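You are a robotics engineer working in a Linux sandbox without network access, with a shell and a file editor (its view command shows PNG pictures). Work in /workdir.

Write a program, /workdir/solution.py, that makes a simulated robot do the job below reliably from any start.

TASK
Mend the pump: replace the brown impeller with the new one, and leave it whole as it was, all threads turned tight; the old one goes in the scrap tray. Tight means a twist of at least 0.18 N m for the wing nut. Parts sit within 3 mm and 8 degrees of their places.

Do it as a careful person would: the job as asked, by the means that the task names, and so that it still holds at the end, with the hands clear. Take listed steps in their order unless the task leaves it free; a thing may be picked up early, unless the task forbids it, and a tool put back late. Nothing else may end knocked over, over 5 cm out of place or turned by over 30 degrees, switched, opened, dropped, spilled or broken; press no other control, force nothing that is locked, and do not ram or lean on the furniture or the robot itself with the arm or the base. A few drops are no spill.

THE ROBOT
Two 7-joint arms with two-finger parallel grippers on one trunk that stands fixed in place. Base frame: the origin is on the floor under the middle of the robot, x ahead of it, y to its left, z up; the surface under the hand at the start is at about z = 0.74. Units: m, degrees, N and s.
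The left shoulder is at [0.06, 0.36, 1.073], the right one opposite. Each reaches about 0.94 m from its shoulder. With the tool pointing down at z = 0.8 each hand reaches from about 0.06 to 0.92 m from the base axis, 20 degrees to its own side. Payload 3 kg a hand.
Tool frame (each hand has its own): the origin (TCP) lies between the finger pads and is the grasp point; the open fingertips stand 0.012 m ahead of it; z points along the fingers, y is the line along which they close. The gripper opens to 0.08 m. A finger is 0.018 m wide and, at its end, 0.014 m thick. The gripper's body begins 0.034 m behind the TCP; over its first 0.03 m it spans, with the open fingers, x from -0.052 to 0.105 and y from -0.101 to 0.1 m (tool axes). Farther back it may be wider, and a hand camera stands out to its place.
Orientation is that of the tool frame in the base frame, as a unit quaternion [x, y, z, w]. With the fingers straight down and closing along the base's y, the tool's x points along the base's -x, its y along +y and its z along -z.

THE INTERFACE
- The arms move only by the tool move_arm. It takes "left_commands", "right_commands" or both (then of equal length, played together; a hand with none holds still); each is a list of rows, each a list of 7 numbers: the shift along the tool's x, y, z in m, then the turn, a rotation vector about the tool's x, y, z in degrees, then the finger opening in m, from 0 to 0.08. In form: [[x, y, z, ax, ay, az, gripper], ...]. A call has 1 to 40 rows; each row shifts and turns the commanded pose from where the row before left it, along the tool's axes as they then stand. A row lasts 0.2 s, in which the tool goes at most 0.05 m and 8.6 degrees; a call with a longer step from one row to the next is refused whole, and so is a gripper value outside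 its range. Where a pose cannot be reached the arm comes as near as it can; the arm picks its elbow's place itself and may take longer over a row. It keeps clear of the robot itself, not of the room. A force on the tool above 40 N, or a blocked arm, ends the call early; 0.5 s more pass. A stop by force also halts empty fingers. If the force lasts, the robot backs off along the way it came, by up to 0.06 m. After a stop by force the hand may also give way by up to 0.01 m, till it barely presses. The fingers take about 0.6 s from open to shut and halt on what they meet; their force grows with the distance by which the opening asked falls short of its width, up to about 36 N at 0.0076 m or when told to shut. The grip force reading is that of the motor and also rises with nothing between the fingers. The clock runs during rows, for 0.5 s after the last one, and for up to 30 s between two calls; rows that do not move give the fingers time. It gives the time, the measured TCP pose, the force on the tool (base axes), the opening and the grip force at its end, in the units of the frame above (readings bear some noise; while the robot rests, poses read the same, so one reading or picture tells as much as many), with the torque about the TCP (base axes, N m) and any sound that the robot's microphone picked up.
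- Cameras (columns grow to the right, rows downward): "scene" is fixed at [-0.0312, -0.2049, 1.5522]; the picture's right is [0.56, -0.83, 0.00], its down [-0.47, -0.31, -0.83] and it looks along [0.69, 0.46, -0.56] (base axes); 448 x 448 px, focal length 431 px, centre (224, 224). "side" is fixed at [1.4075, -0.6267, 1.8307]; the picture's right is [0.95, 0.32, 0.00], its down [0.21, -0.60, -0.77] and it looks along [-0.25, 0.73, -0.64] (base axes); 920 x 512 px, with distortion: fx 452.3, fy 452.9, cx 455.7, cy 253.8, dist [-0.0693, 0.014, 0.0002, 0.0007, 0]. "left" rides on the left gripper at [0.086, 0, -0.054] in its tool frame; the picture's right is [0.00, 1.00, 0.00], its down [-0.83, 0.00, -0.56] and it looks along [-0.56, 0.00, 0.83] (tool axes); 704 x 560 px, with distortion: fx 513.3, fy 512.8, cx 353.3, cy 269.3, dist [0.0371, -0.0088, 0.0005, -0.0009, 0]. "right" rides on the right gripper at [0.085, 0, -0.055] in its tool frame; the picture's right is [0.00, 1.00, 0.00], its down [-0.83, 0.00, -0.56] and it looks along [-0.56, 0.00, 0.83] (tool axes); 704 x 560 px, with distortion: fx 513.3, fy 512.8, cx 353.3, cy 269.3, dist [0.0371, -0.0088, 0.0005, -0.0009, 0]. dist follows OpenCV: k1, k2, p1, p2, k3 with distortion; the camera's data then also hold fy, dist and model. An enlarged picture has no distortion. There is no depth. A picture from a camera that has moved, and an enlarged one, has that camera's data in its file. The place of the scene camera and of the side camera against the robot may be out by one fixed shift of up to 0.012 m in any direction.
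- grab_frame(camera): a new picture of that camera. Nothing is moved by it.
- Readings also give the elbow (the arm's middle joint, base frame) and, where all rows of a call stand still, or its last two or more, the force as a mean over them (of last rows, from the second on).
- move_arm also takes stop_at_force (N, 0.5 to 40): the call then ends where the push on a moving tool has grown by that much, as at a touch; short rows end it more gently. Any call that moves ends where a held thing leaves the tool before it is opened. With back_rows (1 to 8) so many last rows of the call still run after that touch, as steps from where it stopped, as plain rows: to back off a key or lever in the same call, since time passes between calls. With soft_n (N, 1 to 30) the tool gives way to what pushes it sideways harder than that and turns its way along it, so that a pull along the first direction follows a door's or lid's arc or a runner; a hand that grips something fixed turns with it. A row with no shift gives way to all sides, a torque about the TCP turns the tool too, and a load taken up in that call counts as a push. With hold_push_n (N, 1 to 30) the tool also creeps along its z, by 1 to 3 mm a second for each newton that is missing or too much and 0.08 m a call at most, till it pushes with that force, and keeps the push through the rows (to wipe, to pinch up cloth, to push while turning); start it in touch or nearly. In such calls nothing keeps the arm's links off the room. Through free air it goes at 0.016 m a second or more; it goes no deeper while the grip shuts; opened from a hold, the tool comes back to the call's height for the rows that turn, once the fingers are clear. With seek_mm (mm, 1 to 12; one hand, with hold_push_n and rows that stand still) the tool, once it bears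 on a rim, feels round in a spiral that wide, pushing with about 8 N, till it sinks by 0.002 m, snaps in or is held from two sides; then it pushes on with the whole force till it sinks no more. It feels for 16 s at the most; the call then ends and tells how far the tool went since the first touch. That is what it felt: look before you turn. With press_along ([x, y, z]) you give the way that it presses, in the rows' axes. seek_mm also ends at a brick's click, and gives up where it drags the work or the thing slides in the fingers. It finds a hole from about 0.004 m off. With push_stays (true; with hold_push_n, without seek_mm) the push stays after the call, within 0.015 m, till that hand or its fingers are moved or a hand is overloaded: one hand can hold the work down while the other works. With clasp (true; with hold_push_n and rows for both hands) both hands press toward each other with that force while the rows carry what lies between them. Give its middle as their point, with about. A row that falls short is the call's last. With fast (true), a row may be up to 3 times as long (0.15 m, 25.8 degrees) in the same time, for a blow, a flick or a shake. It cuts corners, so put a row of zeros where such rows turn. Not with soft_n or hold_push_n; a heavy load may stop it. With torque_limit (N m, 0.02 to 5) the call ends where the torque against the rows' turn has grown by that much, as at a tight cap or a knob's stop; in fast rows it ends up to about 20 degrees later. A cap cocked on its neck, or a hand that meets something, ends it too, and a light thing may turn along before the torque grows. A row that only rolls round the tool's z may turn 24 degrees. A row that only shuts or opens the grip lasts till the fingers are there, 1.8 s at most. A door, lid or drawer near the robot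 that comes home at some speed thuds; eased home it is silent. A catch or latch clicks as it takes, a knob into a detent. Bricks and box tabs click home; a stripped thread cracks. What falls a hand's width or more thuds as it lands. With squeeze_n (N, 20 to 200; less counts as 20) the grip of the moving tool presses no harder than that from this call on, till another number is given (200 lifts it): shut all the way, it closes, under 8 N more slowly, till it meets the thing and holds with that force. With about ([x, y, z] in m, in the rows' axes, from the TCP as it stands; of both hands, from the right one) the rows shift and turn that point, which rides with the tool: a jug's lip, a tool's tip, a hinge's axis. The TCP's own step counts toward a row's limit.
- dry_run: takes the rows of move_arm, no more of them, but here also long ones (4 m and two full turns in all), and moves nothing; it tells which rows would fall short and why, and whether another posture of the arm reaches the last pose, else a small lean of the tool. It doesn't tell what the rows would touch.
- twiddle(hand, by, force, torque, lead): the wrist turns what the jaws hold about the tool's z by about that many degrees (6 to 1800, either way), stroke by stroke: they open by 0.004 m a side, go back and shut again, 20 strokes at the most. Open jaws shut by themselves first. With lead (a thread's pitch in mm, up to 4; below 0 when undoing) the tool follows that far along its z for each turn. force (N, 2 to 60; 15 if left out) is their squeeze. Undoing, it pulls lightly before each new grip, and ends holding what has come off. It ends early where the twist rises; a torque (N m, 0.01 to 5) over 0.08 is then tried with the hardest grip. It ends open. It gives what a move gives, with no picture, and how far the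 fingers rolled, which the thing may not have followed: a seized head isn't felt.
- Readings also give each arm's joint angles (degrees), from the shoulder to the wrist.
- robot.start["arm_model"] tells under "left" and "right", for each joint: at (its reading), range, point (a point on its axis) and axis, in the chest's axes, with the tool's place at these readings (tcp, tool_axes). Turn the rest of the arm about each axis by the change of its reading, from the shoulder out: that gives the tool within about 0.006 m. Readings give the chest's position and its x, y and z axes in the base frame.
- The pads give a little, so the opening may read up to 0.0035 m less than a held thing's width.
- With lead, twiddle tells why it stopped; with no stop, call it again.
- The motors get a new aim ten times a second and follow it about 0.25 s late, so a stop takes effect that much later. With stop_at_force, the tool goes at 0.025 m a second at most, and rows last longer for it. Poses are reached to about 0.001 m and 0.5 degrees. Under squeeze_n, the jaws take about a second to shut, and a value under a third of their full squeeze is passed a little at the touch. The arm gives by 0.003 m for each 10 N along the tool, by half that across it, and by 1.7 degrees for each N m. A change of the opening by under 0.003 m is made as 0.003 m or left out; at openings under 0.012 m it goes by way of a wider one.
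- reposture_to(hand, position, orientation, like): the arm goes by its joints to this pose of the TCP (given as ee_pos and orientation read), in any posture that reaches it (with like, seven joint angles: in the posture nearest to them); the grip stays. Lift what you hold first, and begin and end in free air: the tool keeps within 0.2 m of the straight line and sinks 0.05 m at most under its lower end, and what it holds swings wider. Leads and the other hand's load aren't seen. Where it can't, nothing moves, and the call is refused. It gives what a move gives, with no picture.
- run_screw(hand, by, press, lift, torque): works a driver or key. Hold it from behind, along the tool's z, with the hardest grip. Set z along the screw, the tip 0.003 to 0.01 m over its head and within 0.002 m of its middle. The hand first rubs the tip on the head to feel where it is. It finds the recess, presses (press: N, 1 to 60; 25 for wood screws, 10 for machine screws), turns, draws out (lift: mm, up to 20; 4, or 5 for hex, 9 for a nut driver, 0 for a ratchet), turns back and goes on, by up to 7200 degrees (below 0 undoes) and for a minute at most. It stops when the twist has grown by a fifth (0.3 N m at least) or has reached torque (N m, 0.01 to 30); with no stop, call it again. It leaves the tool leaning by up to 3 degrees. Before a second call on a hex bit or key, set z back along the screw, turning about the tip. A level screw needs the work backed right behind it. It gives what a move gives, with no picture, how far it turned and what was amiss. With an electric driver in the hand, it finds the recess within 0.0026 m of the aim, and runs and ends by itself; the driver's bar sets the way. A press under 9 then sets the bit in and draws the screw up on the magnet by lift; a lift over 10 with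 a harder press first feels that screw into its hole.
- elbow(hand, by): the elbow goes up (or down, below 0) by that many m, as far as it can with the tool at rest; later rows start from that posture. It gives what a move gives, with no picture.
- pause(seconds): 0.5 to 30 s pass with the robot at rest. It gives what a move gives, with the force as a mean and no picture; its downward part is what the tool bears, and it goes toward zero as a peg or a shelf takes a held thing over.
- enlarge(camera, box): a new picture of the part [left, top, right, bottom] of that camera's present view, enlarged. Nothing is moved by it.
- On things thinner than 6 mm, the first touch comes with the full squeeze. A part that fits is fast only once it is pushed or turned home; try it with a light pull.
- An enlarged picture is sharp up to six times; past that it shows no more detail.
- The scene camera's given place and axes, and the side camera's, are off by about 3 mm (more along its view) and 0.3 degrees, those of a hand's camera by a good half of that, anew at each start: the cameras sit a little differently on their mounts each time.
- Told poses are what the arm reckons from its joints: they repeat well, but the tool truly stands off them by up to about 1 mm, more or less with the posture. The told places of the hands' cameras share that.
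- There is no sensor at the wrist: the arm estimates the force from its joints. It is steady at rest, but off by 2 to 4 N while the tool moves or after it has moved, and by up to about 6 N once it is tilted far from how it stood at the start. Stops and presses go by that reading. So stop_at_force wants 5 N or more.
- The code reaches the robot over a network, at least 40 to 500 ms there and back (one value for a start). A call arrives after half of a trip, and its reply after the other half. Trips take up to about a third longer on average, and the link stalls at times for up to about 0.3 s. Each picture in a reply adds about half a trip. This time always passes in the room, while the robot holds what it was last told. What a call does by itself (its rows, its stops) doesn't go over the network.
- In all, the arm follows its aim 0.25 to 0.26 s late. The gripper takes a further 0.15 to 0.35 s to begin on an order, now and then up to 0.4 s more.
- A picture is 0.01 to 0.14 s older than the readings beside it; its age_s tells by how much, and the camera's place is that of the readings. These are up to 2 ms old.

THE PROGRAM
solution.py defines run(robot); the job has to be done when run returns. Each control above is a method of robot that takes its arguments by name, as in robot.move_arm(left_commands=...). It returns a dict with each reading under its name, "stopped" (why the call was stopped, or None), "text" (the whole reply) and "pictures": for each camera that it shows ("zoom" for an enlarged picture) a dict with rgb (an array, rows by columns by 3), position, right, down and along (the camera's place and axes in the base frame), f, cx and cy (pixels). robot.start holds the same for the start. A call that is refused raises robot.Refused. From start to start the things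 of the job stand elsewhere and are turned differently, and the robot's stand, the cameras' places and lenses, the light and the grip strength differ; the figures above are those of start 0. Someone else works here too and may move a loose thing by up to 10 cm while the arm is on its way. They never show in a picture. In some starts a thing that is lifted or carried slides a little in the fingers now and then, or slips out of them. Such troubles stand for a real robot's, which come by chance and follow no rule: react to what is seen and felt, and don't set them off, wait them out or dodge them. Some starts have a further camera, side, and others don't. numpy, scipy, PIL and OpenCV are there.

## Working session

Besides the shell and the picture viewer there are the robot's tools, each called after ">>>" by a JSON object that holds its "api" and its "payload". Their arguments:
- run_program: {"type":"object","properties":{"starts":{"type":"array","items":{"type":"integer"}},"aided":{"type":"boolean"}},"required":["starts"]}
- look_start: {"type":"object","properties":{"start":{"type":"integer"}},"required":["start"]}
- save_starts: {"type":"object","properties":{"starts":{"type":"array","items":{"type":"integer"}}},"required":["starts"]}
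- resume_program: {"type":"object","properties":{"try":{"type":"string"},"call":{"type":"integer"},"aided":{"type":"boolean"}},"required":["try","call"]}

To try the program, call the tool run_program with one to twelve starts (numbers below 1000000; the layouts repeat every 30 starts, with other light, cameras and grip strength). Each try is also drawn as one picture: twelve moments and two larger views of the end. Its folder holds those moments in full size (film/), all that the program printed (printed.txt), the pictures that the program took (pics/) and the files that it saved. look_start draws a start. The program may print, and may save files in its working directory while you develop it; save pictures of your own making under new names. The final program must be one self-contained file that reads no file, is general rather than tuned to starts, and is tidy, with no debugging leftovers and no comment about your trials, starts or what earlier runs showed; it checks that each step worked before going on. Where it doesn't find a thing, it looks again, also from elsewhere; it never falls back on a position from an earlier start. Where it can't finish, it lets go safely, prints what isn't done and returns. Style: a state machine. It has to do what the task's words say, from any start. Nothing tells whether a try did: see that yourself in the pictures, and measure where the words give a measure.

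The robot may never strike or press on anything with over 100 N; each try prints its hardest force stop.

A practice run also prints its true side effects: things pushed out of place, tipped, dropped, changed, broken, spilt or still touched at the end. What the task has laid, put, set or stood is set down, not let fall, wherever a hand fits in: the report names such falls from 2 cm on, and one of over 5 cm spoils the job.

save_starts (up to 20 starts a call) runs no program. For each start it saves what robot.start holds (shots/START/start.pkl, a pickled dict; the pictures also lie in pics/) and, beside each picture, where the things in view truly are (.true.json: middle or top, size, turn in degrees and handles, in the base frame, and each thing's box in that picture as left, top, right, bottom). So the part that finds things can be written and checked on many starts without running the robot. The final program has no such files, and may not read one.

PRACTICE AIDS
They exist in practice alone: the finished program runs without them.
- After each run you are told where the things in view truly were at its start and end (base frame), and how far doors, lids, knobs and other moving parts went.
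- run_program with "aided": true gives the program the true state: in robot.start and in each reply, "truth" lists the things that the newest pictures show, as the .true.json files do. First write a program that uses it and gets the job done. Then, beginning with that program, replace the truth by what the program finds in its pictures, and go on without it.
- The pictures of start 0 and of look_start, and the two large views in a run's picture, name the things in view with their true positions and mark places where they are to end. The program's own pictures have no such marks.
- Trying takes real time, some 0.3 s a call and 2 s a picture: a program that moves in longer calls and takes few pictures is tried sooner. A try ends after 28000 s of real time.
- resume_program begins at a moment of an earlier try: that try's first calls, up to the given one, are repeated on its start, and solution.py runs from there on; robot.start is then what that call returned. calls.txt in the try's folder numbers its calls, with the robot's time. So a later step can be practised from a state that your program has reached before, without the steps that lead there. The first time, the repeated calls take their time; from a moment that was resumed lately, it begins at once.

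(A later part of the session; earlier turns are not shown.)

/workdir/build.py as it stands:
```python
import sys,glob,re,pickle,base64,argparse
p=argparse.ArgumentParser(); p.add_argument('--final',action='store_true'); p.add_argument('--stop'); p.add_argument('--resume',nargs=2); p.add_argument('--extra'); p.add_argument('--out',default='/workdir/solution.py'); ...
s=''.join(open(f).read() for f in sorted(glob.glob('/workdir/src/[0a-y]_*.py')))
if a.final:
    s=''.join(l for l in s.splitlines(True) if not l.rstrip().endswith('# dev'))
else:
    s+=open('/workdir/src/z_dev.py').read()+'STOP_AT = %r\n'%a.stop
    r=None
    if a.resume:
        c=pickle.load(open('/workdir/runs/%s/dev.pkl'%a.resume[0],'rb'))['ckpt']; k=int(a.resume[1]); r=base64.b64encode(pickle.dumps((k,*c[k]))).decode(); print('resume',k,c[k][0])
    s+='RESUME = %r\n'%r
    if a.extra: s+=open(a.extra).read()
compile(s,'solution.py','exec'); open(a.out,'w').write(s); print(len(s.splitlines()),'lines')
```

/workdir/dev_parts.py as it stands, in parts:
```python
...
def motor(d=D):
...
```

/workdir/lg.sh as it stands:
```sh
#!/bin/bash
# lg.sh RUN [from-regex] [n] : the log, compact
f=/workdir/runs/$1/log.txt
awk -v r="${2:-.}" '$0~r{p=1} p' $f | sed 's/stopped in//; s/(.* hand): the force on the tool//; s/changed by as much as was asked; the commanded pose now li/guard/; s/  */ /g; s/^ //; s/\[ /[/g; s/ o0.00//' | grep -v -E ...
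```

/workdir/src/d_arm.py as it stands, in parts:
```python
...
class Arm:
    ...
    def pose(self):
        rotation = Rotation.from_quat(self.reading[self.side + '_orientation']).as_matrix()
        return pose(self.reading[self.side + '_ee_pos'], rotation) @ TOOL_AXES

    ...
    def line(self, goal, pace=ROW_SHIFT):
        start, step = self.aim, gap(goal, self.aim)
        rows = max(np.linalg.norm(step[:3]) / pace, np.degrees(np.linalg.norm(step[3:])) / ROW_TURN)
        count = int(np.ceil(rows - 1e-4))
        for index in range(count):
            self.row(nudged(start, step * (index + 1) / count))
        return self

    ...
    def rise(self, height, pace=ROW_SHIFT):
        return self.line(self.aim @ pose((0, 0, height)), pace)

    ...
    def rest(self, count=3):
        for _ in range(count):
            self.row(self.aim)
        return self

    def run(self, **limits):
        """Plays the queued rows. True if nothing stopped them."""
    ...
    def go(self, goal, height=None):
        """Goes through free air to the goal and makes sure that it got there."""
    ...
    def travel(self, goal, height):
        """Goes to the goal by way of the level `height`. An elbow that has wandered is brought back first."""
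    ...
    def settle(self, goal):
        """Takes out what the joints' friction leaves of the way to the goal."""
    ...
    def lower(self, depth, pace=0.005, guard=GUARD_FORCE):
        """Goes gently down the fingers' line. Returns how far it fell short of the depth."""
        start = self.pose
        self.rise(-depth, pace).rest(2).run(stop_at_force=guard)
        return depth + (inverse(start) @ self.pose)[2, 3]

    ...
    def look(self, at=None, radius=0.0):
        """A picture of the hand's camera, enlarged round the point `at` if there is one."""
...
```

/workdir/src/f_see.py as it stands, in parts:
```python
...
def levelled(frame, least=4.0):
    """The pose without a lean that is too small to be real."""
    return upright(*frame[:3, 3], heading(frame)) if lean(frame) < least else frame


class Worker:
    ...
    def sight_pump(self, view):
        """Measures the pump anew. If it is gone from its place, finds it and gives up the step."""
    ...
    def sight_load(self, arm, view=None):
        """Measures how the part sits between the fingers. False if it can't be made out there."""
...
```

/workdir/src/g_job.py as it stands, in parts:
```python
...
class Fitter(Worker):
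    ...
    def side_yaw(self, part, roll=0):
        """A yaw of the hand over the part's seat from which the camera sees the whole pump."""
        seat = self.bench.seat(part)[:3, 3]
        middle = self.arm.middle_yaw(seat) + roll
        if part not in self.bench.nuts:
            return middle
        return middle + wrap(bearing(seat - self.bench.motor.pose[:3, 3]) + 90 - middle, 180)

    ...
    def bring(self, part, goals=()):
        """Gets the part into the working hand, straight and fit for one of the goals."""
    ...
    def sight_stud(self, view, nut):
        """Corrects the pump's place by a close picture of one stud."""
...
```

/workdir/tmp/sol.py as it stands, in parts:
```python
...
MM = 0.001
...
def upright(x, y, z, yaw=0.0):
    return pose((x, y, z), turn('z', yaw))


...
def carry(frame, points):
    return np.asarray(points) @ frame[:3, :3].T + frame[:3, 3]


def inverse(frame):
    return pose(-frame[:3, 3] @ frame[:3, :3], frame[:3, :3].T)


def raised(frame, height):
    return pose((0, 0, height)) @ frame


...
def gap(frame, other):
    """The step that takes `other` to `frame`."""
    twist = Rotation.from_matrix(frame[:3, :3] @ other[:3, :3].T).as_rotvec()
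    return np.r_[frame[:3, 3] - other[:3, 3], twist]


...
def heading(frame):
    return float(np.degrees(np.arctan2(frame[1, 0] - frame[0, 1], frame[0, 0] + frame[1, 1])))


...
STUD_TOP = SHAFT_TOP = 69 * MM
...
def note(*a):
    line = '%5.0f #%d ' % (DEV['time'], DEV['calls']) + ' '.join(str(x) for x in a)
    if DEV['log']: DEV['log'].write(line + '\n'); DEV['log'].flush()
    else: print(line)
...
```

```bash
cd /workdir && grep -E "mount|calibrate " runs/039_start*/log.txt | cut -c1-150; ./lg.sh 039_start3 '===== put_on_nuts' 32 'dry'; grep -hE "stroke|pump turned" runs/039_start[369]/log.txt | cut -c1-80 | tr -s ' ' | paste - - - | head -30; grep -hE "probe|seek|grip moved" runs/039_start[1679]/log.txt | grep -E "probe|seek" | cut -c1-70 | tr -s ' ' | paste - -
```

```text
runs/039_start1/log.txt:   22 #13 calibrate (750.3 202.7 750.0) y-102.7 t0.1 s0.79 o0.00 n1547 v6
runs/039_start1/log.txt:   22 #13 mount left (-0.1 1.3 2.9) y-0.0 t0.3 [ 0.26 -0.06 -0.04]
runs/039_start1/log.txt:  351 #199 stop left stopped in row 4 (left hand): the torque grew by the amount asked; the commanded pose is now the measured
runs/039_start1/log.txt:  728 #426 stop left stopped in row 4 (left hand): the torque grew by the amount asked; the commanded pose is now the measured
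runs/039_start1/log.txt:  805 #468 stop left stopped in row 17 (left hand): the torque grew by the amount asked; the commanded pose is now the measure
runs/039_start1/log.txt:  847 #491 stop left stopped in row 19 (left hand): the torque grew by the amount asked; the commanded pose is now the measure
runs/039_start1/log.txt:  863 #503 stop left stopped in row 3 (left hand): the torque grew by the amount asked; the commanded pose is now the measured
runs/039_start1/log.txt:  884 #515 stop left stopped in row 15 (left hand): the torque grew by the amount asked; the commanded pose is now the measure
runs/039_start1/log.txt:  897 #525 stop left stopped in row 2 (left hand): the torque grew by the amount asked; the commanded pose is now the measured
runs/039_start1/log.txt: 1096 #647 stop left stopped in row 13 (left hand): the torque grew by the amount asked; the commanded pose is now the measure
runs/039_start1/log.txt: 1112 #659 stop left stopped in row 2 (left hand): the torque grew by the amount asked; the commanded pose is now the measured
runs/039_start1/log.txt: 1126 #669 stop left stopped in row 2 (left hand): the torque grew by the amount asked; the commanded pose is now the measured
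runs/039_start1/log.txt: 1142 #681 stop left stopped in row 2 (left hand): the torque grew by the amount asked; the commanded pose is now the measured
runs/039_start1/log.txt: 1159 #693 stop left stopped in row 2 (left hand): the torque grew by the amount asked; the commanded pose is now the measured
runs/039_start1/log.txt: 1432 #848 stop left stopped in row 3 (left hand): the torque grew by the amount asked; the commanded pose is now the measured
runs/039_start1/log.txt: 1454 #860 stop left stopped in row 24 (left hand): the torque grew by the amount asked; the commanded pose is now the measure
runs/039_start1/log.txt: 1471 #872 stop left stopped in row 2 (left hand): the torque grew by the amount asked; the commanded pose is now the measured
runs/039_start3/log.txt:   31 #14 calibrate (655.6 18.0 749.9) y-128.5 t0.1 s0.75 o0.00 n1602 v6
runs/039_start3/log.txt:   31 #14 mount right (1.7 -1.3 -6.5) y-0.1 t0.3 [ 0.24 -0.08 -0.06]
runs/039_start3/log.txt:  955 #461 stop right stopped in row 21 (right hand): the torque grew by the amount asked; the commanded pose is now the measu
runs/039_start3/log.txt:  975 #473 stop right stopped in row 2 (right hand): the torque grew by the amount asked; the commanded pose is now the measur
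runs/039_start3/log.txt:  997 #485 stop right stopped in row 2 (right hand): the torque grew by the amount asked; the commanded pose is now the measur
runs/039_start3/log.txt: 1017 #497 stop right stopped in row 2 (right hand): the torque grew by the amount asked; the commanded pose is now the measur
runs/039_start3/log.txt: 1037 #509 stop right stopped in row 2 (right hand): the torque grew by the amount asked; the commanded pose is now the measur
runs/039_start3/log.txt: 1203 #592 stop right stopped in row 3 (right hand): the torque grew by the amount asked; the commanded pose is now the measur
runs/039_start3/log.txt: 1277 #627 stop right stopped in row 2 (right hand): the torque grew by the amount asked; the commanded pose is now the measur
runs/039_start3/log.txt: 1297 #639 stop right stopped in row 2 (right hand): the torque grew by the amount asked; the commanded pose is now the measur
runs/039_start3/log.txt: 1317 #651 stop right stopped in row 2 (right hand): the torque grew by the amount asked; the commanded pose is now the measur
runs/039_start3/log.txt: 1338 #663 stop right stopped in row 2 (right hand): the torque grew by the amount asked; the commanded pose is now the measur
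runs/039_start3/log.txt: 1375 #685 stop right stopped in row 2 (right hand): the torque grew by the amount asked; the commanded pose is now the measur
runs/039_start3/log.txt: 1553 #774 stop right stopped in row 7 (right hand): the torque grew by the amount asked; the commanded pose is now the measur
runs/039_start3/log.txt: 1594 #794 stop right stopped in row 3 (right hand): the torque grew by the amount asked; the commanded pose is now the measur
runs/039_start3/log.txt: 1641 #816 stop right stopped in row 14 (right hand): the torque grew by the amount asked; the commanded pose is now the measu
runs/039_start3/log.txt: 1660 #827 stop right stopped in row 2 (right hand): the torque grew by the amount asked; the commanded pose is now the measur
runs/039_start3/log.txt: 1680 #839 stop right stopped in row 2 (right hand): the torque grew by the amount asked; the commanded pose is now the measur
runs/039_start6/log.txt:   21 #13 calibrate (713.9 109.0 750.0) y-71.5 t0.1 s0.78 o0.00 n1501 v6
runs/039_start6/log.txt:   21 #13 mount left (-0.5 1.8 2.6) y0.0 t0.2 [0.2  0.02 0.04]
runs/039_start6/log.txt:  832 #470 stop left stopped in row 16 (left hand): the torque grew by the amount asked; the commanded pose is now the measure
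runs/039_start6/log.txt:  849 #482 stop left stopped in row 3 (left hand): the torque grew by the amount asked; the commanded pose is now the measured
runs/039_start6/log.txt:  864 #492 stop left stopped in row 2 (left hand): the torque grew by the amount asked; the commanded pose is now the measured
runs/039_start6/log.txt:  880 #504 stop left stopped in row 2 (left hand): the torque grew by the amount asked; the commanded pose is now the measured
runs/039_start6/log.txt:  896 #515 stop left stopped in row 2 (left hand): the torque grew by the amount asked; the commanded pose is now the measured
runs/039_start6/log.txt: 1084 #613 stop left stopped in row 27 (left hand): the torque grew by the amount asked; the commanded pose is now the measure
runs/039_start6/log.txt: 1100 #623 stop left stopped in row 3 (left hand): the torque grew by the amount asked; the commanded pose is now the measured
runs/039_start6/log.txt: 1114 #633 stop left stopped in row 2 (left hand): the torque grew by the amount asked; the commanded pose is now the measured
runs/039_start6/log.txt: 1131 #645 stop left stopped in row 2 (left hand): the torque grew by the amount asked; the commanded pose is now the measured
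runs/039_start6/log.txt: 1148 #657 stop left stopped in row 2 (left hand): the torque grew by the amount asked; the commanded pose is now the measured
runs/039_start6/log.txt: 1343 #768 stop left stopped in row 8 (left hand): the torque grew by the amount asked; the commanded pose is now the measured
runs/039_start6/log.txt: 1360 #780 stop left stopped in row 2 (left hand): the torque grew by the amount asked; the commanded pose is now the measured
runs/039_start6/log.txt: 1377 #792 stop left stopped in row 2 (left hand): the torque grew by the amount asked; the commanded pose is now the measured
runs/039_start7/log.txt:   21 #13 calibrate (616.6 189.7 750.0) y-93.2 t0.1 s0.77 o0.00 n1586 v6
runs/039_start7/log.txt:   21 #13 mount left (0.3 -0.4 2.7) y-0.0 t0.4 [ 0.36 -0.01 -0.02]
runs/039_start7/log.txt:  538 #305 calibrate (713.9 -88.2 750.0) y71.8 t0.0 s0.86 o0.00 n627 v74
runs/039_start7/log.txt:  538 #305 mount right (0.5 1.5 -0.8) y-0.0 t0.1 [ 0.07 -0.06 -0.01]
runs/039_start7/log.txt:  800 #478 stop left stopped in row 24 (left hand): the torque grew by the amount asked; the commanded pose is now the measure
runs/039_start7/log.txt:  818 #490 stop left stopped in row 2 (left hand): the torque grew by the amount asked; the commanded pose is now the measured
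runs/039_start7/log.txt:  831 #500 stop left stopped in row 2 (left hand): the torque grew by the amount asked; the commanded pose is now the measured
runs/039_start7/log.txt:  996 #604 stop left stopped in row 3 (left hand): the torque grew by the amount asked; the commanded pose is now the measured
runs/039_start7/log.txt: 1046 #636 stop left stopped in row 2 (left hand): the torque grew by the amount asked; the commanded pose is now the measured
runs/039_start7/log.txt: 1062 #648 stop left stopped in row 2 (left hand): the torque grew by the amount asked; the commanded pose is now the measured
runs/039_start7/log.txt: 1075 #658 stop left stopped in row 2 (left hand): the torque grew by the amount asked; the commanded pose is now the measured
runs/039_start7/log.txt: 1088 #668 stop left stopped in row 2 (left hand): the torque grew by the amount asked; the commanded pose is now the measured
runs/039_start7/log.txt: 1104 #680 stop left stopped in row 2 (left hand): the torque grew by the amount asked; the commanded pose is now the measured
runs/039_start7/log.txt: 1279 #788 stop left stopped in row 13 (left hand): the torque grew by the amount asked; the commanded pose is now the measure
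runs/039_start7/log.txt: 1295 #800 stop left stopped in row 2 (left hand): the torque grew by the amount asked; the commanded pose is now the measured
runs/039_start8/log.txt:   22 #13 calibrate (787.0 144.8 750.0) y-115.2 t0.1 s0.75 o0.00 n1516 v6
runs/039_start8/log.txt:   22 #13 mount left (-0.5 1.1 1.7) y-0.0 t0.2 [ 0.16 -0.1  -0.04]
runs/039_start8/log.txt:  541 #315 calibrate (639.9 -69.1 749.9) y-124.4 t0.1 s0.77 o0.00 n555 v77
runs/039_start8/log.txt:  541 #315 mount right (-0.2 0.6 -4.1) y0.1 t0.1 [-0.03  0.09  0.07]
runs/039_start8/log.txt:  845 #509 stop left stopped in row 25 (left hand): the torque grew by the amount asked; the commanded pose is now the measure
runs/039_start8/log.txt:  862 #521 stop left stopped in row 2 (left hand): the torque grew by the amount asked; the commanded pose is now the measured
runs/039_start8/log.txt:  878 #533 stop left stopped in row 2 (left hand): the torque grew by the amount asked; the commanded pose is now the measured
runs/039_start8/log.txt:  894 #545 stop left stopped in row 2 (left hand): the torque grew by the amount asked; the commanded pose is now the measured
runs/039_start8/log.txt: 1065 #641 stop left stopped in row 12 (left hand): the torque grew by the amount asked; the commanded pose is now the measure
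runs/039_start8/log.txt: 1104 #665 stop left stopped in row 6 (left hand): the torque grew by the amount asked; the commanded pose is now the measured
runs/039_start8/log.txt: 1118 #675 stop left stopped in row 2 (left hand): the torque grew by the amount asked; the commanded pose is now the measured
runs/039_start8/log.txt: 1133 #687 stop left stopped in row 2 (left hand): the torque grew by the amount asked; the commanded pose is now the measured
runs/039_start8/log.txt: 1149 #699 stop left stopped in row 2 (left hand): the torque grew by the amount asked; the commanded pose is now the measured
runs/039_start8/log.txt: 1165 #711 stop left stopped in row 2 (left hand): the torque grew by the amount asked; the commanded pose is now the measured
runs/039_start8/log.txt: 1372 #832 stop left stopped in row 18 (left hand): the torque grew by the amount asked; the commanded pose is now the measure
runs/039_start8/log.txt: 1388 #844 stop left stopped in row 2 (left hand): the torque grew by the amount asked; the commanded pose is now the measured
runs/039_start9/log.txt:   25 #13 calibrate (650.5 189.3 750.0) y-81.0 t0.2 s0.71 o0.00 n1454 v6
runs/039_start9/log.txt:   25 #13 mount left (-0.8 0.2 -2.5) y-0.1 t0.3 [ 0.23 -0.17 -0.11]
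runs/039_start9/log.txt:   60 #31 stop left stopped in row 9 (left hand): the torque grew by the amount asked; the commanded pose is now the measured 
runs/039_start9/log.txt:  254 #128 stop left stopped in row 5 (left hand): the torque grew by the amount asked; the commanded pose is now the measured
runs/039_start9/log.txt:  944 #476 stop left stopped in row 24 (left hand): the torque grew by the amount asked; the commanded pose is now the measure
runs/039_start9/log.txt:  965 #488 stop left stopped in row 2 (left hand): the torque grew by the amount asked; the commanded pose is now the measured
runs/039_start9/log.txt: 1104 #560 stop left stopped in row 8 (left hand): the torque grew by the amount asked; the commanded pose is now the measured
runs/039_start9/log.txt: 1156 #584 stop left stopped in row 31 (left hand): the torque grew by the amount asked; the commanded pose is now the measure
runs/039_start9/log.txt: 1179 #593 stop left stopped in row 26 (left hand): the torque grew by the amount asked; the commanded pose is now the measure
runs/039_start9/log.txt: 1198 #604 stop left stopped in row 3 (left hand): the torque grew by the amount asked; the commanded pose is now the measured
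runs/039_start9/log.txt: 1218 #616 stop left stopped in row 4 (left hand): the torque grew by the amount asked; the commanded pose is now the measured
runs/039_start9/log.txt: 1237 #628 stop left stopped in row 2 (left hand): the torque grew by the amount asked; the commanded pose is now the measured
runs/039_start9/log.txt: 1254 #638 stop left stopped in row 2 (left hand): the torque grew by the amount asked; the commanded pose is now the measured
runs/039_start9/log.txt: 1273 #650 stop left stopped in row 2 (left hand): the torque grew by the amount asked; the commanded pose is now the measured
runs/039_start9/log.txt: 1432 #733 stop left stopped in row 9 (left hand): the torque grew by the amount asked; the commanded pose is now the measured
runs/039_start9/log.txt: 1494 #767 stop left stopped in row 8 (left hand): the torque grew by the amount asked; the commanded pose is now the measured
runs/039_start9/log.txt: 1541 #791 stop left stopped in row 6 (left hand): the torque grew by the amount asked; the commanded pose is now the measured
runs/039_start9/log.txt: 1560 #803 stop left stopped in row 3 (left hand): the torque grew by the amount asked; the commanded pose is now the measured
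runs/039_start9/log.txt: 1580 #815 stop left stopped in row 3 (left hand): the torque grew by the amount asked; the commanded pose is now the measured
runs/039_start9/log.txt: 1599 #827 stop left stopped in row 2 (left hand): the torque grew by the amount asked; the commanded pose is now the measured
runs/039_start9/log.txt: 1615 #837 stop left stopped in row 2 (left hand): the torque grew by the amount asked; the commanded pose is now the measured
runs/039_start9/log.txt: 1634 #849 stop left stopped in row 2 (left hand): the torque grew by the amount asked; the commanded pose is now the measured
730 #355 ===== put_on_nuts
735 #357 refit wing nut 1 (740.9 -169.9 749.7) y-59.6 t0.2 s0.83 o0.66 n126 v90
738 #359 refit wing nut 1 (740.8 -169.7 750.1) y-59.5 t0.2 s0.87 o0.85 n268 v91
738 #359 refit wing nut 1 (740.9 -169.9 750.0) y-59.4 t0.2 s0.93 o0.86 n143 v91
744 #363 settle [-0.1 -0. -0.4] [-0.2 -0.1 -0.1]
749 #365 grasp wing nut 1 0.0024 [-0.3 -0.4 1.9]
750 #367 load wing nut 1 (0.1 0.0 -24.7) y0.3 t0.8 s0.93 n72 v92
750 #367 grip moved [-0.04 0.03 0.35] [-0.5 -0.4 0.4]
756 #369 pump (654.1 18.0 749.7) y-129.5 t0.2 s0.71 n323 v93
758 #371 load wing nut 1 (-0.3 0.1 -24.3) y0.2 t1.2 s0.93 n72 v94
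758 #371 grip moved [-0.41 0.1 0.43] [-0.2 -0.3 -0.2]
758 #371 stud (696.0 -16.9 749.8) y-129.3 t0.2 s0.86 n28 v94
765 #375 settle [-0. -0. 0.4] [-0.3 -0.2 -0.3]
767 #376 probe wing nut 1 sunk -0.2 [-2.3 -5.9 6.3]
773 #377 stop right row 3 (right hand): it sank and bears again, or is held from two sides; the commanded pose is now t [-4.5 -4.5 4.5] (694.7 -20.7 8
774 #378 seek wing nut 1 sunk 4.9 [-4.3 -4.3 4.1] [-2.1 -4. ] None
776 #379 down wing nut 1 short 1.1 [-4.5 -4.9 7.3]
780 #380 nut started -118 6.5 [-0.6 1.5 7.4] -0.17
785 #383 pump (653.6 15.9 749.7) y-130.1 t0.2 s0.71 n301 v95
785 #384 seated wing nut 1 (694.8 -19.2 812.2) y-66.8 t0.2 s0.93 n158 v96
785 #384 on seat (0.0 0.1 5.4) y63.1 t0.3
789 #386 pump (653.5 15.7 749.9) y-130.0 t0.3 s0.61 n260 v97
789 #386 wings s0.84 n135 off [-0.1 0.1] yaw 0.2 dz -0.18 lift 5.4 err [1.2 0.8 0.4]
794 #389 settle [0.2 0.1 -0.8] [-0.3 0. 0.1]
805 #395 pump (653.6 15.9 749.6) y-130.3 t0.2 s0.73 n313 v98
805 #396 seated wing nut 1 (694.6 -19.3 811.7) y-17.5 t0.1 s0.94 n159 v99
805 #396 on seat (0.0 0.1 5.1) y112.6 t0.3
810 #398 pump (653.1 15.5 749.7) y-130.0 t0.3 s0.68 n254 v100
810 #398 wings s0.81 n130 off [-0.1 0.1] yaw -0.1 dz 0.32 lift 5.1 err [1.3 1.2 0. ]
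819 #401 short right [-0.0015 -0.0013 -0.0005 -0.0003 -0.002 -0.0012] (694.4 -19.1 849.7) y163.3 t0.0 [13.6, 47.6, 19.0, 82.8, -17.6, 52.6, -125.7] []
821 #403 pump (653.4 15.7 749.7) y-129.9 t0.3 s0.70 n269 v101
821 #403 wings s0.79 n133 off [0.4 0.3] yaw -6.3 dz -0.02 lift 4.9 err [-0.3 -0.7 -0.1]
 908 #441 stroke -185 twist 0.13 yaw -71.5	 936 #453 stroke -180 twist 0.10 yaw 109.0	 963 #465 stroke -117 twist 0.18 yaw -7.8
 984 #477 stroke -5 twist 0.21 yaw -11.9	 1005 #489 stroke -5 twist 0.22 yaw -15.9	 1025 #501 stroke -5 twist 0.31 yaw -19.7
 1045 #513 stroke -5 twist 0.40 yaw -23.4	 1212 #596 stroke -17 twist 0.02 yaw 100.1	 1237 #608 stroke -163 twist 0.07 yaw -61.9
 1265 #620 stroke -181 twist 0.20 yaw 117.8	 1285 #631 stroke -6 twist 0.17 yaw 112.4	 1305 #643 stroke -6 twist 0.21 yaw 107.8
 1325 #655 stroke -5 twist 0.23 yaw 104.6	 1346 #667 stroke -6 twist 0.30 yaw 100.7	 1363 #677 stroke -6 twist 0.25 yaw 96.3
 1383 #689 stroke -5 twist 0.40 yaw 93.6	 1403 #701 stroke -6 twist 0.38 yaw 89.6	 1561 #778 stroke -37 twist 0.03 yaw -95.6
 1582 #787 stroke -147 twist -0.05 yaw 117.1	 1602 #798 stroke -11 twist 0.00 yaw 107.2	 1624 #808 stroke -170 twist 0.12 yaw -62.9
 1649 #820 stroke -76 twist 0.24 yaw -138.9	 1668 #831 stroke -6 twist 0.33 yaw -143.7	 1688 #843 stroke -5 twist 0.35 yaw -147.6
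 792 #451 stroke -177 twist 0.01 yaw 91.1	 817 #462 stroke -180 twist -0.02 yaw -88.9	 839 #474 stroke -95 twist 0.09 yaw 175.7
 856 #486 stroke -13 twist 0.28 yaw 161.8	 870 #496 stroke -6 twist 0.26 yaw 157.3	 887 #508 stroke -5 twist 0.39 yaw 153.6
 903 #519 stroke -5 twist 0.33 yaw 149.5	 1037 #593 stroke -181 twist 0.13 yaw -91.0	 1066 #605 stroke -179 twist 0.02 yaw 89.4
 1091 #617 stroke -157 twist 0.13 yaw -68.4	 1107 #627 stroke -9 twist 0.36 yaw -77.7	 1121 #637 stroke -5 twist 0.27 yaw -81.6
 1138 #649 stroke -5 twist 0.33 yaw -85.0	 1155 #661 stroke -5 twist 0.33 yaw -89.2	 1290 #736 stroke -184 twist 0.14 yaw 84.3
 1308 #748 stroke -7 twist 0.03 yaw 77.5	 1330 #760 stroke -173 twist 0.02 yaw -95.5	 1350 #772 stroke -43 twist 0.24 yaw -139.3
 1367 #784 stroke -5 twist 0.34 yaw -143.1	 1384 #796 stroke -5 twist 0.31 yaw -146.8	 900 #456 stroke -185 twist -0.03 yaw 105.7
 927 #468 stroke -180 twist 0.04 yaw -74.1	 952 #480 stroke -133 twist 0.30 yaw 152.9	 972 #492 stroke -5 twist 0.43 yaw 149.2
 1112 #564 stroke -48 twist -0.01 yaw 60.8	 1136 #576 stroke -134 twist -0.03 yaw -73.6	 1163 #588 stroke -181 twist -0.01 yaw 105.7
 1187 #597 stroke -149 twist 0.02 yaw -43.1	 1206 #608 stroke -12 twist 0.04 yaw -54.0	 1226 #620 stroke -23 twist 0.18 yaw -76.7
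 1245 #632 stroke -5 twist 0.27 yaw -80.4	 1261 #642 stroke -5 twist 0.28 yaw -84.2	 1280 #654 stroke -5 twist 0.39 yaw -87.4
 1439 #737 stroke -49 twist 0.01 yaw 46.1	 1462 #749 stroke -127 twist 0.17 yaw -81.1	 1480 #759 stroke -7 twist -0.01 yaw -87.0
 1502 #771 stroke -46 twist 0.07 yaw -133.3	 1528 #783 stroke -127 twist -0.03 yaw 99.0	 1549 #795 stroke -35 twist 0.00 yaw 64.6
 1568 #807 stroke -11 twist 0.09 yaw 53.1	 1587 #819 stroke -14 twist 0.20 yaw 39.7	 1607 #831 stroke -5 twist 0.27 yaw 35.5
 1622 #841 stroke -5 twist 0.39 yaw 32.0	 1642 #853 stroke -5 twist 0.32 yaw 28.9	
 578 #324 probe new impeller sunk 3.0 [-0.7 0.1 0.3]	 622 #356 probe housing sunk 3.5 [-0.1 -0.7 -0.6]
 690 #402 probe wing nut 2 sunk 3.6 [-0.8 -0.5 -0.3]	 935 #553 probe wing nut 3 sunk 2.7 [ 0.5 0.3 -0.6]
 1304 #779 probe wing nut 1 sunk 2.4 [ 0.6 -0.4 -1.1]	 575 #316 probe new impeller sunk 2.4 [0.5 1. 2.3]
 632 #359 probe housing sunk 3.1 [0.3 0.7 0.2]	 670 #384 probe wing nut 1 sunk 3.0 [2.7 1.9 1.7]
 935 #543 probe wing nut 2 sunk 3.3 [-0.1 1.1 0.8]	 1186 #684 probe wing nut 3 sunk 2.8 [-0.5 0.5 1.6]
 596 #346 probe new impeller sunk 2.8 [-3.1 1.7 2.5]	 638 #380 probe housing sunk 3.8 [-1.6 0.3 -2.6]
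 671 #404 probe wing nut 1 sunk 3.6 [-1.7 3.1 1.5]	 868 #528 probe wing nut 2 sunk 4.0 [-2.6 1.9 1.7]
 1144 #710 probe wing nut 3 sunk 3.7 [-2.2 1.3 0.4]	 682 #338 probe new impeller sunk 2.2 [1.4 0.3 1.6]
 733 #371 probe housing sunk 2.9 [ 0.5 1. -0.4]	 775 #396 probe wing nut 1 sunk 3.1 [3.1 0.3 0.4]
 1008 #514 probe wing nut 2 sunk 3.3 [-0.3 2.1 0.2]	 1319 #679 probe wing nut 3 sunk 2.8 [ 2.5 1. -0.9]
```

```bash
cd /workdir && grep -E "probe|seek| stud |load wing|grip moved" runs/039_start3/log.txt | tr -s ' ' | cut -c1-110 | tail -26; grep -hE "probe|seek|mount [lr]" runs/027_start15/log.txt | tr -s ' '| cut -c1-110; python3 show.py 039_start3 3 520 94 $(grep " stud " runs/039_start3/log.txt | awk '{print substr($NF,2)}' | tail -2)
```

```text
 656 #311 grip moved [-0.16 0.03 0.12] [ 0. -0.1 0. ]
 666 #316 probe new impeller sunk 2.3 [-1.6 -2.4 3.3]
 708 #342 grip moved [-1.47 0.18 0.13] [0. 0.1 0.1]
 714 #346 grip moved [ 0.4 -0.12 0.03] [-0.1 0.2 7.2]
 723 #351 probe housing sunk 3.3 [ 0.7 -1.3 3.9]
 750 #367 load wing nut 1 (0.1 0.0 -24.7) y0.3 t0.8 s0.93 o0.00 n72 v92
 750 #367 grip moved [-0.04 0.03 0.35] [-0.5 -0.4 0.4]
 758 #371 load wing nut 1 (-0.3 0.1 -24.3) y0.2 t1.2 s0.93 o0.00 n72 v94
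 758 #371 grip moved [-0.41 0.1 0.43] [-0.2 -0.3 -0.2]
 758 #371 stud (696.0 -16.9 749.8) y-129.3 t0.2 s0.86 o0.00 n28 v94
 767 #376 probe wing nut 1 sunk -0.2 [-2.3 -5.9 6.3]
 774 #378 seek wing nut 1 sunk 4.9 [-4.3 -4.3 4.1] [-2.1 -4. ] None
 1066 #526 load wing nut 2 (-0.2 0.1 -25.1) y0.2 t0.2 s0.92 o0.00 n72 v119
 1066 #526 grip moved [-0.04 0.11 0.11] [-0.2 -0.1 0.1]
 1075 #530 load wing nut 2 (-0.2 0.2 -25.2) y0.2 t0.6 s0.92 o0.00 n71 v121
 1075 #530 grip moved [-0.08 0.07 -0.01] [-0. 0.7 0. ]
 1075 #530 stud (659.3 69.9 749.3) y-131.4 t0.4 s0.81 o0.00 n26 v121
 1079 #532 probe wing nut 2 sunk -0.3 [-1.7 -2.1 7.2]
 1083 #534 seek wing nut 2 sunk 5.7 [ 0. -1.4 4.2] [ 1.1 -0.1] None
 1426 #716 load wing nut 3 (0.2 0.3 -25.0) y-179.8 t0.7 s0.92 o0.00 n66 v149
 1426 #716 grip moved [-0.08 0.33 -0.08] [ 0.1 0.7 -0. ]
 1434 #720 load wing nut 3 (-0.0 0.3 -24.6) y179.9 t0.6 s0.93 o0.00 n69 v151
 1434 #720 grip moved [-0.24 -0.04 0.38] [ 0.2 -1.2 -0.2]
 1434 #720 stud (597.4 6.7 749.6) y-131.7 t0.2 s0.85 o0.00 n28 v151
 1438 #722 probe wing nut 3 sunk -0.7 [-0.8 -0.9 8.6]
 1443 #724 seek wing nut 3 sunk 5.5 [ 1.3 -1.2 3.3] [ 0.1 -1.8] None
 32 #14 mount right (1.3 0.9 2.0) y0.1 t0.2 [0.13 0.2 0.12]
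 803 #373 probe new impeller sunk 2.7 [-1.7 -1.8 3.7]
 851 #402 probe new impeller sunk 2.7 [-1.9 -0.8 2.7]
 908 #435 probe housing sunk 3.3 [-2. -0.1 1.4]
 951 #458 probe wing nut 1 sunk 0.5 [-3.4 -1. 5.5]
 956 #460 seek wing nut 1 sunk 6.2 [-0.9 0.6 1. ] [-0.2 -1.1] None
 1294 #627 probe wing nut 2 sunk 1.3 [-2.3 -1.6 4.3]
 1302 #629 seek wing nut 2 sunk 6.6 [-3.4 -2.5 3.1] [-4.1 -2.5] None
 1587 #765 probe wing nut 3 sunk 3.1 [ 1.6 -2.1 1.9]
```

View /workdir/tmp/m.png

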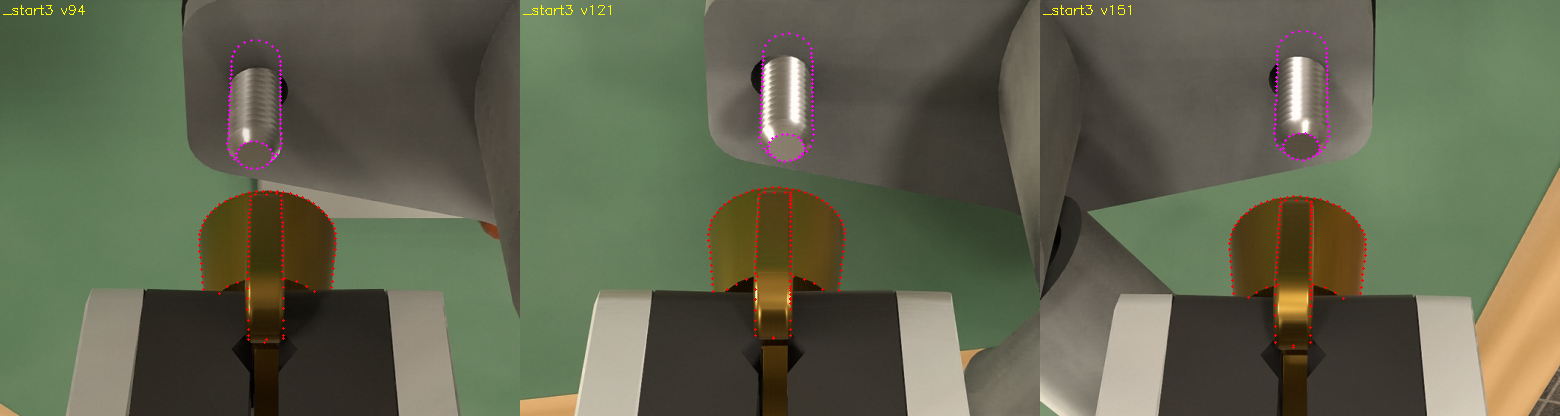

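```bash
cd /workdir && cat > tmp/x9.py <<'EOF'
def EXTRA(job, state):
    arm, bench = job.arm, job.bench
    nut = bench.nuts[0]
    job.bring(nut)
    for k in (0, 1, 2, 0):
        part = nut
        def entry():
            seat = bench.seat(bench.nuts[k])
            return upright(*seat[:2, 3], bench.motor.pose[2, 3] + STUD_TOP, job.side_yaw(bench.nuts[k], 55) + heading(nut.grip))
        job.travel(arm, levelled(raised(entry() @ inverse(part.grip), 0.05)))
        job.sight_pump(job.look(arm))
        arm.go(raised(entry() @ inverse(part.grip), 0.012))
        view = arm.look(carry(entry(), (0, 0, 0.008)), 0.022)
        job.sight_load(arm, view); job.sight_stud(view, bench.nuts[k])
        for h in (6, 3, 1.5):
            above = raised(entry() @ inverse(part.grip), h * MM)
            arm.line(pose(gap(arm.aim, arm.pose)[:3] * (h < 6)) @ above, 0.006).rest(2).run(); arm.settle(above)
            view = arm.look(carry(entry(), (0, 0, 0.002)), 0.022)
            e0 = entry(); job.sight_load(arm, view); job.sight_stud(view, bench.nuts[k])
            note('AT', h, 'stud moved', (gap(entry(), e0)[:3] * 1000).round(2), 'nut-entry', (gap(arm.pose @ part.grip, entry())[:3] * 1000).round(2), 'aim-pose', (gap(arm.aim, arm.pose)[:3] * 1000).round(2), 'yaw', round(heading(arm.pose)))
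        for _ in range(4):
            arm.lower(1.2 * MM, 0.0015)
            note('DOWN nut-entry', (gap(arm.pose @ part.grip, entry())[:3] * 1000).round(2), arm.force, np.degrees(gap(arm.pose, above)[3:]).round(2))
        view = arm.look(carry(entry(), (0, 0, 0.002)), 0.022); job.sight_load(arm, view)
        arm.rise(0.02, 0.004).run()
EOF
python3 build.py --resume 039_start3 355 --extra tmp/x9.py
```

```text
resume 355 put_on_nuts
2381 lines
```

>>> {"api": "resume_program", "payload": {"try": "039_start3", "call": 355, "aided": true}}

```text
start 3: the program ran to its end; ended at 887 s after 107 calls; force stops 0; side effects: pump wing nut1 is still touched; picture: runs/040_start3/film.png
truly, at the start (base frame, m): drain pump motor middle [0.659, 0.015, 0.784], turned -128.0 degrees; impeller middle [0.681, -0.143, 0.762], turned -125.0 degrees; pump housing middle [0.659, 0.015, 0.832], turned -128.0 degrees; wing nut middle [0.698, -0.016, 0.817], turned -128.0 degrees; wing nut middle [0.662, 0.071, 0.817], turned -128.0 degrees; wing nut middle [0.605, -0.001, 0.817], turned -128.0 degrees; scrap tray top [0.724, -0.272, 0.754], turned -90.0 degrees; scrap tray middle [0.724, -0.272, 0.761], turned -90.0 degrees; green parts board middle [0.681, 0.018, 0.745], turned -90.0 degrees
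truly, at the end (base frame, m): drain pump motor middle [0.658, 0.015, 0.784], turned -129.0 degrees; impeller middle [0.655, 0.017, 0.817], turned -129.0 degrees; pump housing middle [0.658, 0.016, 0.832], turned -129.0 degrees; wing nut middle [0.697, -0.016, 0.844], turned 51.0 degrees; wing nut middle [0.611, -0.3, 0.76], turned -9.0 degrees; wing nut middle [0.56, 0.18, 0.76], turned 2.0 degrees; scrap tray top [0.724, -0.272, 0.754], turned -90.0 degrees; green parts board middle [0.681, 0.018, 0.745], turned -90.0 degrees; drain pump leaflet middle [0.959, 0.06, 0.873], turned -91.0 degrees; scrap tray middle [0.724, -0.272, 0.761], turned -90.0 degrees
```

```bash
cd /workdir && ./lg.sh 040_start3 . 100 'refit|grip moved|load wing|settle| stud \('
```

```text
748 #365 grasp wing nut 1 0.0026 [-0.3 -0.1 3.1]
755 #369 pump (654.1 17.9 749.9) y-129.5 t0.2 s0.71 n324 v4
760 #373 AT 6 stud moved [0. -0.02 0. ] nut-entry [-0.31 -0.09 6.57] aim-pose [0.16 0.14 -0.45] yaw 51
766 #378 AT 3 stud moved [0.13 -0.12 0. ] nut-entry [-0.02 0.85 3.32] aim-pose [0.59 -1.25 -0.74] yaw 51
773 #383 AT 1.5 stud moved [0.03 -0.04 0. ] nut-entry [-0.39 -0.03 2.06] aim-pose [0.54 -0.16 -0.89] yaw 51
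775 #384 DOWN nut-entry [-0.39 -0.13 0.56] [0.2 -4. 2.9] [0.05 0.19 0.01]
777 #385 DOWN nut-entry [-0.27 -0.18 -0.34] [0.5 -3.1 2.7] [-0.05 0.14 0.01]
778 #386 DOWN nut-entry [-0.37 -0.38 -1.74] [0.6 -3.2 2.5] [-0.05 0.14 0.01]
780 #387 DOWN nut-entry [-0.39 -0.53 -2.94] [0.2 -2.8 2.2] [0.05 0.19 0.01]
786 #391 pump (653.9 17.5 749.5) y-129.3 t0.5 s0.73 n368 v10
796 #398 AT 6 stud moved [-0.26 -0.51 0.02] nut-entry [0.45 0.48 5.48] aim-pose [-0.14 -0.03 -0.69] yaw 173
802 #403 AT 3 stud moved [0.03 0.27 -0. ] nut-entry [0.08 0.29 2.96] aim-pose [0.55 -0.2 -1.13] yaw 173
809 #408 AT 1.5 stud moved [-0.01 0.05 -0. ] nut-entry [-0.6 0.05 1.5 ] aim-pose [1.21 -0.15 -0.56] yaw 173
811 #409 DOWN nut-entry [-0.1 0.45 0.3 ] [-1. -1.7 2. ] [-0.06 -0.1 0.02]
813 #410 DOWN nut-entry [-0. 0.45 0.3 ] [-1.1 -1.9 4.5] [-0.06 -0.1 0.02]
814 #411 DOWN nut-entry [-0. 0.55 0.3 ] [-1.7 -2.2 6.1] [-0.06 -0.1 0.02]
816 #412 DOWN nut-entry [0.1 0.65 0.3 ] [-2.2 -2.9 8. ] [-0.06 -0.1 0.02]
822 #416 pump (654.5 17.9 749.5) y-129.5 t0.3 s0.70 n357 v16
831 #423 AT 6 stud moved [-0.03 0.38 0.04] nut-entry [-0.75 -0.4 5.78] aim-pose [0.49 -0.22 -0.21] yaw 108
838 #428 AT 3 stud moved [-0.1 -0.03 0. ] nut-entry [0.36 -0.11 3.7 ] aim-pose [0.04 -0.41 -0.85] yaw 108
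845 #433 AT 1.5 stud moved [0.03 0.02 0. ] nut-entry [-0.59 -0.3 2.37] aim-pose [0.38 0.13 -1.15] yaw 108
847 #434 DOWN nut-entry [-0.79 -0.5 0.97] [1.1 -2. 1.9] [0.01 0.18 0.11]
848 #435 DOWN nut-entry [-0.69 -0.4 0.97] [1.2 -2.3 4.5] [0.01 0.18 0.11]
850 #436 DOWN nut-entry [-0.57 -0.36 0.97] [-0.1 -2.8 8.5] [0.1 0.11 0.11]
852 #437 DOWN nut-entry [-0.37 -0.16 0.97] [-0.9 -3.4 10.6] [0.1 0.11 0.11]
858 #441 pump (654.3 18.0 749.5) y-129.5 t0.2 s0.71 n324 v22
867 #448 AT 6 stud moved [-0.05 0.05 0. ] nut-entry [-0.09 0.75 6.8 ] aim-pose [0.35 -0.94 -0.72] yaw 51
874 #453 AT 3 stud moved [-0.03 0.03 -0. ] nut-entry [0.42 -0.06 3.29] aim-pose [0.4 -0.18 -0.92] yaw 51
877 #456 AT 1.5 stud moved [0.01 -0.03 0. ] nut-entry [0.11 0.09 1.06] aim-pose [0.43 -1.01 -0.2 ] yaw 51
879 #457 DOWN nut-entry [0.11 -0.01 0.56] [0.4 -1.6 4.1] [-0.36 0.17 -0.16]
881 #458 DOWN nut-entry [0.26 -0.63 0.36] [-0.7 -2.3 6.8] [-0.41 0.28 -0.16]
882 #459 DOWN nut-entry [0.06 -0.83 -0.14] [-0.6 -2.6 7. ] [-0.41 0.28 -0.16]
884 #460 DOWN nut-entry [0.21 -0.91 -2.54] [0.4 -1. 0.7] [-0.36 0.18 -0.01]
```

```bash
cd /workdir && cat build.py && sed -n 1,150p src/c_view.py; python3 build.py --final --out tmp/final.py; python3 -m pyflakes tmp/final.py 2>&1 | head; awk 'length>120' tmp/final.py | wc -l;  awk 'length>116' tmp/final.py | wc -l
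```

```text
import sys,glob,re,pickle,base64,argparse
p=argparse.ArgumentParser(); p.add_argument('--final',action='store_true'); p.add_argument('--stop'); p.add_argument('--resume',nargs=2); p.add_argument('--extra'); p.add_argument('--out',default='/workdir/solution.py'); a=p.parse_args()
s=''.join(open(f).read() for f in sorted(glob.glob('/workdir/src/[0a-y]_*.py')))
if a.final:
    s=''.join(l for l in s.splitlines(True) if not l.rstrip().endswith('# dev'))
else:
    s+=open('/workdir/src/z_dev.py').read()+'STOP_AT = %r\n'%a.stop
    r=None
    if a.resume:
        c=pickle.load(open('/workdir/runs/%s/dev.pkl'%a.resume[0],'rb'))['ckpt']; k=int(a.resume[1]); r=base64.b64encode(pickle.dumps((k,*c[k]))).decode(); print('resume',k,c[k][0])
    s+='RESUME = %r\n'%r
    if a.extra: s+=open(a.extra).read()
compile(s,'solution.py','exec'); open(a.out,'w').write(s); print(len(s.splitlines()),'lines')


# ---------------------------------------------------------------- pictures

def camera_pose(picture):
    axes = np.array([picture['right'], picture['down'], picture['along']]).T
    return pose(picture['position'], Rotation.from_matrix(axes).as_matrix())


class Camera:
    """A lens at its told pose, moved by the correction found for its mount."""

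    def __init__(self, picture, told, correction):
        self.told, self.camera = told, told @ correction
        self.focal = np.array([picture['f'], picture.get('fy', picture['f'])])
        self.centre = np.array([picture['cx'], picture['cy']]) - PIXEL_MIDDLE
        self.dist = np.array(picture.get('dist', np.zeros(5)), float)
        self.size = np.array(np.shape(picture['rgb'])[1::-1])

    @property
    def eye(self):
        return self.camera[:3, 3]

    def local(self, points):
        return (np.asarray(points) - self.eye) @ self.camera[:3, :3]

    def project(self, points):
        q = self.local(points)
        x, y = np.clip(np.moveaxis(q[..., :2] / np.maximum(q[..., 2:], 1e-3), -1, 0), -1.5, 1.5)
        k1, k2, p1, p2, k3 = self.dist
        r = x * x + y * y
        gain = 1 + r * (k1 + r * (k2 + r * k3))
        bent = np.stack([x * gain + 2 * p1 * x * y + p2 * (r + 2 * x * x),
                         y * gain + 2 * p2 * x * y + p1 * (r + 2 * y * y)], -1)
        return bent * self.focal + self.centre

    def on_level(self, pixels, z):
        """Where the pixels' rays meet the level z."""
        matrix = np.array([[self.focal[0], 0, self.centre[0]], [0, self.focal[1], self.centre[1]], [0, 0, 1]])
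        flat = cv2.undistortPoints(np.asarray(pixels, float).reshape(-1, 1, 2), matrix, self.dist)[:, 0]
        rays = np.c_[flat, np.ones(len(flat))] @ self.camera[:3, :3].T
        return self.eye + rays * ((z - self.eye[2]) / np.minimum(rays[:, 2], -1e-3))[:, None]

    def holds(self, pixels, margin=0):
        return ((pixels >= margin) & (pixels <= self.size - 1 - margin)).all(-1)

    def silhouette(self, shape, frame, size=None, origin=0, zoom=1):
        mask = np.zeros((self.size if size is None else size)[::-1], np.uint8)
        corners = carry(frame, np.vstack([corners for corners, _ in shape.bodies]))
        if self.local(corners)[:, 2].max() > 0.02:
            pixels = np.round((self.project(corners) - origin) * zoom * 8).astype(np.int32)
            for body in np.split(pixels, np.cumsum([len(corners) for corners, _ in shape.bodies])[:-1]):
                cv2.fillConvexPoly(mask, cv2.convexHull(body), 1, shift=3)
        return mask


def chroma(rgb):
    """Log ratios of red and of blue to green."""
    level = np.log(cv2.GaussianBlur(np.asarray(rgb, np.float32), (0, 0), 1) + 4)
    return level[..., [0, 2]] - level[..., [1]]


def board_tint(rgb):
    """The chroma of the green board in this picture, or None if it shows too little of it."""
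    ratios = chroma(rgb)
    green = (ratios[..., 0] < -0.1) & (ratios[..., 1] < -0.05) & (ratios[..., 1] > -0.6)
    return np.median(ratios[green], axis=0) if green.mean() > 0.1 else None


class View(Camera):
    """A picture of a hand camera, with the hand's pose and the fingers that stand in it."""

    def __init__(self, picture, correction, hand, blockers, tint):
        super().__init__(picture, camera_pose(picture), correction)
        self.rgb, self.hand, self.blockers, self.tint = np.asarray(picture['rgb']), hand, blockers, tint
        self.tone = cv2.GaussianBlur(np.sqrt(self.rgb.astype(np.float32) / 255 + 0.02), (0, 0), 0.9)

    def from_hand(self):
        """The same picture with the hand's frame as the world."""
        view, back = copy.copy(self), inverse(self.hand)
        view.told, view.camera, view.hand = back @ self.told, back @ self.camera, np.eye(4)
        view.blockers = [(shape, back @ frame, grow) for shape, frame, grow in self.blockers]
        return view

    @cached_property
    def colours(self):
        """Masks of the colours, judged against the board's green so that a cast doesn't matter."""
        red, blue = np.moveaxis(chroma(self.rgb) - self.tint, -1, 0)
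        green = (abs(red) < 0.12) & (abs(blue) < 0.11)
        return {'green': green,
                'pale': (blue > 0.09) & (red < 0.6) & ~green,
                'brass': (blue < -0.33) & (red < 0.85),
                'brown': (red > 0.25) & (red < 0.85) & (blue < 0.2),
                'red': (red > 0.7) & (blue > -0.15)}

    def covered(self, others=(), margin=3):
        """The pixels taken up by the fingers and by `others`."""
        mask = np.zeros(self.size[::-1], np.uint8)
        for shape, frame, _ in [*self.blockers, *others]:
            mask |= self.silhouette(shape, frame)
        return cv2.dilate(mask, np.ones((2 * margin + 1,) * 2, np.uint8)) > 0

    def sample(self, image, points):
        """The image's values at the points, and which of them the picture holds."""
        pixels = self.project(points)
        inside = self.holds(pixels, 1) & (self.local(points)[..., 2] > 0.02)
        columns, rows = np.moveaxis(np.clip(np.round(pixels), 0, self.size - 1).astype(int), -1, 0)
        return image[rows, columns], inside

    def hidden(self, points, others=()):
        """Which points lie behind the fingers or behind the (shape, pose, margin) of `others`."""
        covered = np.zeros(len(points), bool)
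        for shape, frame, grow in [*self.blockers, *others]:
            back = inverse(frame)
            covered |= shape.hides(carry(back, self.eye), carry(back, points), grow)
        return covered

    def edges_of(self, shape, frame, others=()):
        """The edge points of a part that this picture can show, in the part's frame."""
        eye = carry(inverse(frame), self.eye)
        points, tangents, weights = shape.outline(eye)
        placed = carry(frame, points)
        keep = self.holds(self.project(placed), 3) & (self.local(placed)[:, 2] > 0.02)
        keep[keep] = ~shape.hides(eye, points[keep])
        keep[keep] = ~self.hidden(placed[keep], others)
        return points[keep], tangents[keep], weights[keep]

    def normals(self, points, tangents):
        """Unit normals in the picture of edges in space, and how broadside they are seen."""
        run = self.project(points + tangents * MM) - self.project(points)
        broadside = np.linalg.norm(run, axis=1) * self.local(points)[:, 2] / (self.focal[0] * MM)
        return unit(run[:, ::-1] * [-1, 1]), np.minimum(broadside, 1)

    def steps_near(self, pixels, normals, reach, count=4):
        """The offsets and strengths of the clearest colour steps along each normal."""
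        stride = max(1.0, reach / 24)
        offsets = np.arange(-np.ceil(reach / stride) - 2, np.ceil(reach / stride) + 3) * stride
        line = pixels[:, None] + normals[:, None] * offsets[:, None]
        profile = 0
        for aside in (-1.5, 0, 1.5):
            at = (line + aside * (normals[:, ::-1] * [-1, 1])[:, None]).astype(np.float32)
            profile = profile + cv2.remap(self.tone, at[..., 0], at[..., 1], cv2.INTER_LINEAR,
                                          borderMode=cv2.BORDER_REPLICATE)
        slope = np.linalg.norm(profile[:, 2:] - profile[:, :-2], axis=2) / (6 * stride)
        before, here, after = slope[:, :-2], slope[:, 1:-1], slope[:, 2:]
        peaks = np.where((here > before) & (here >= after), here, 0)
        place = offsets[2:-2] + stride * 0.5 * (before - after) / np.minimum(before + after - 2 * here, -1e-9)
        best = np.argsort(-peaks, axis=1)[:, :count]
        strength = np.take_along_axis(peaks, best, 1) ** 2
        return np.take_along_axis(place, best, 1), strength / (strength + CLEAR_STEP ** 2)
2254 lines
python3.13: No module named pyflakes
0
5
```

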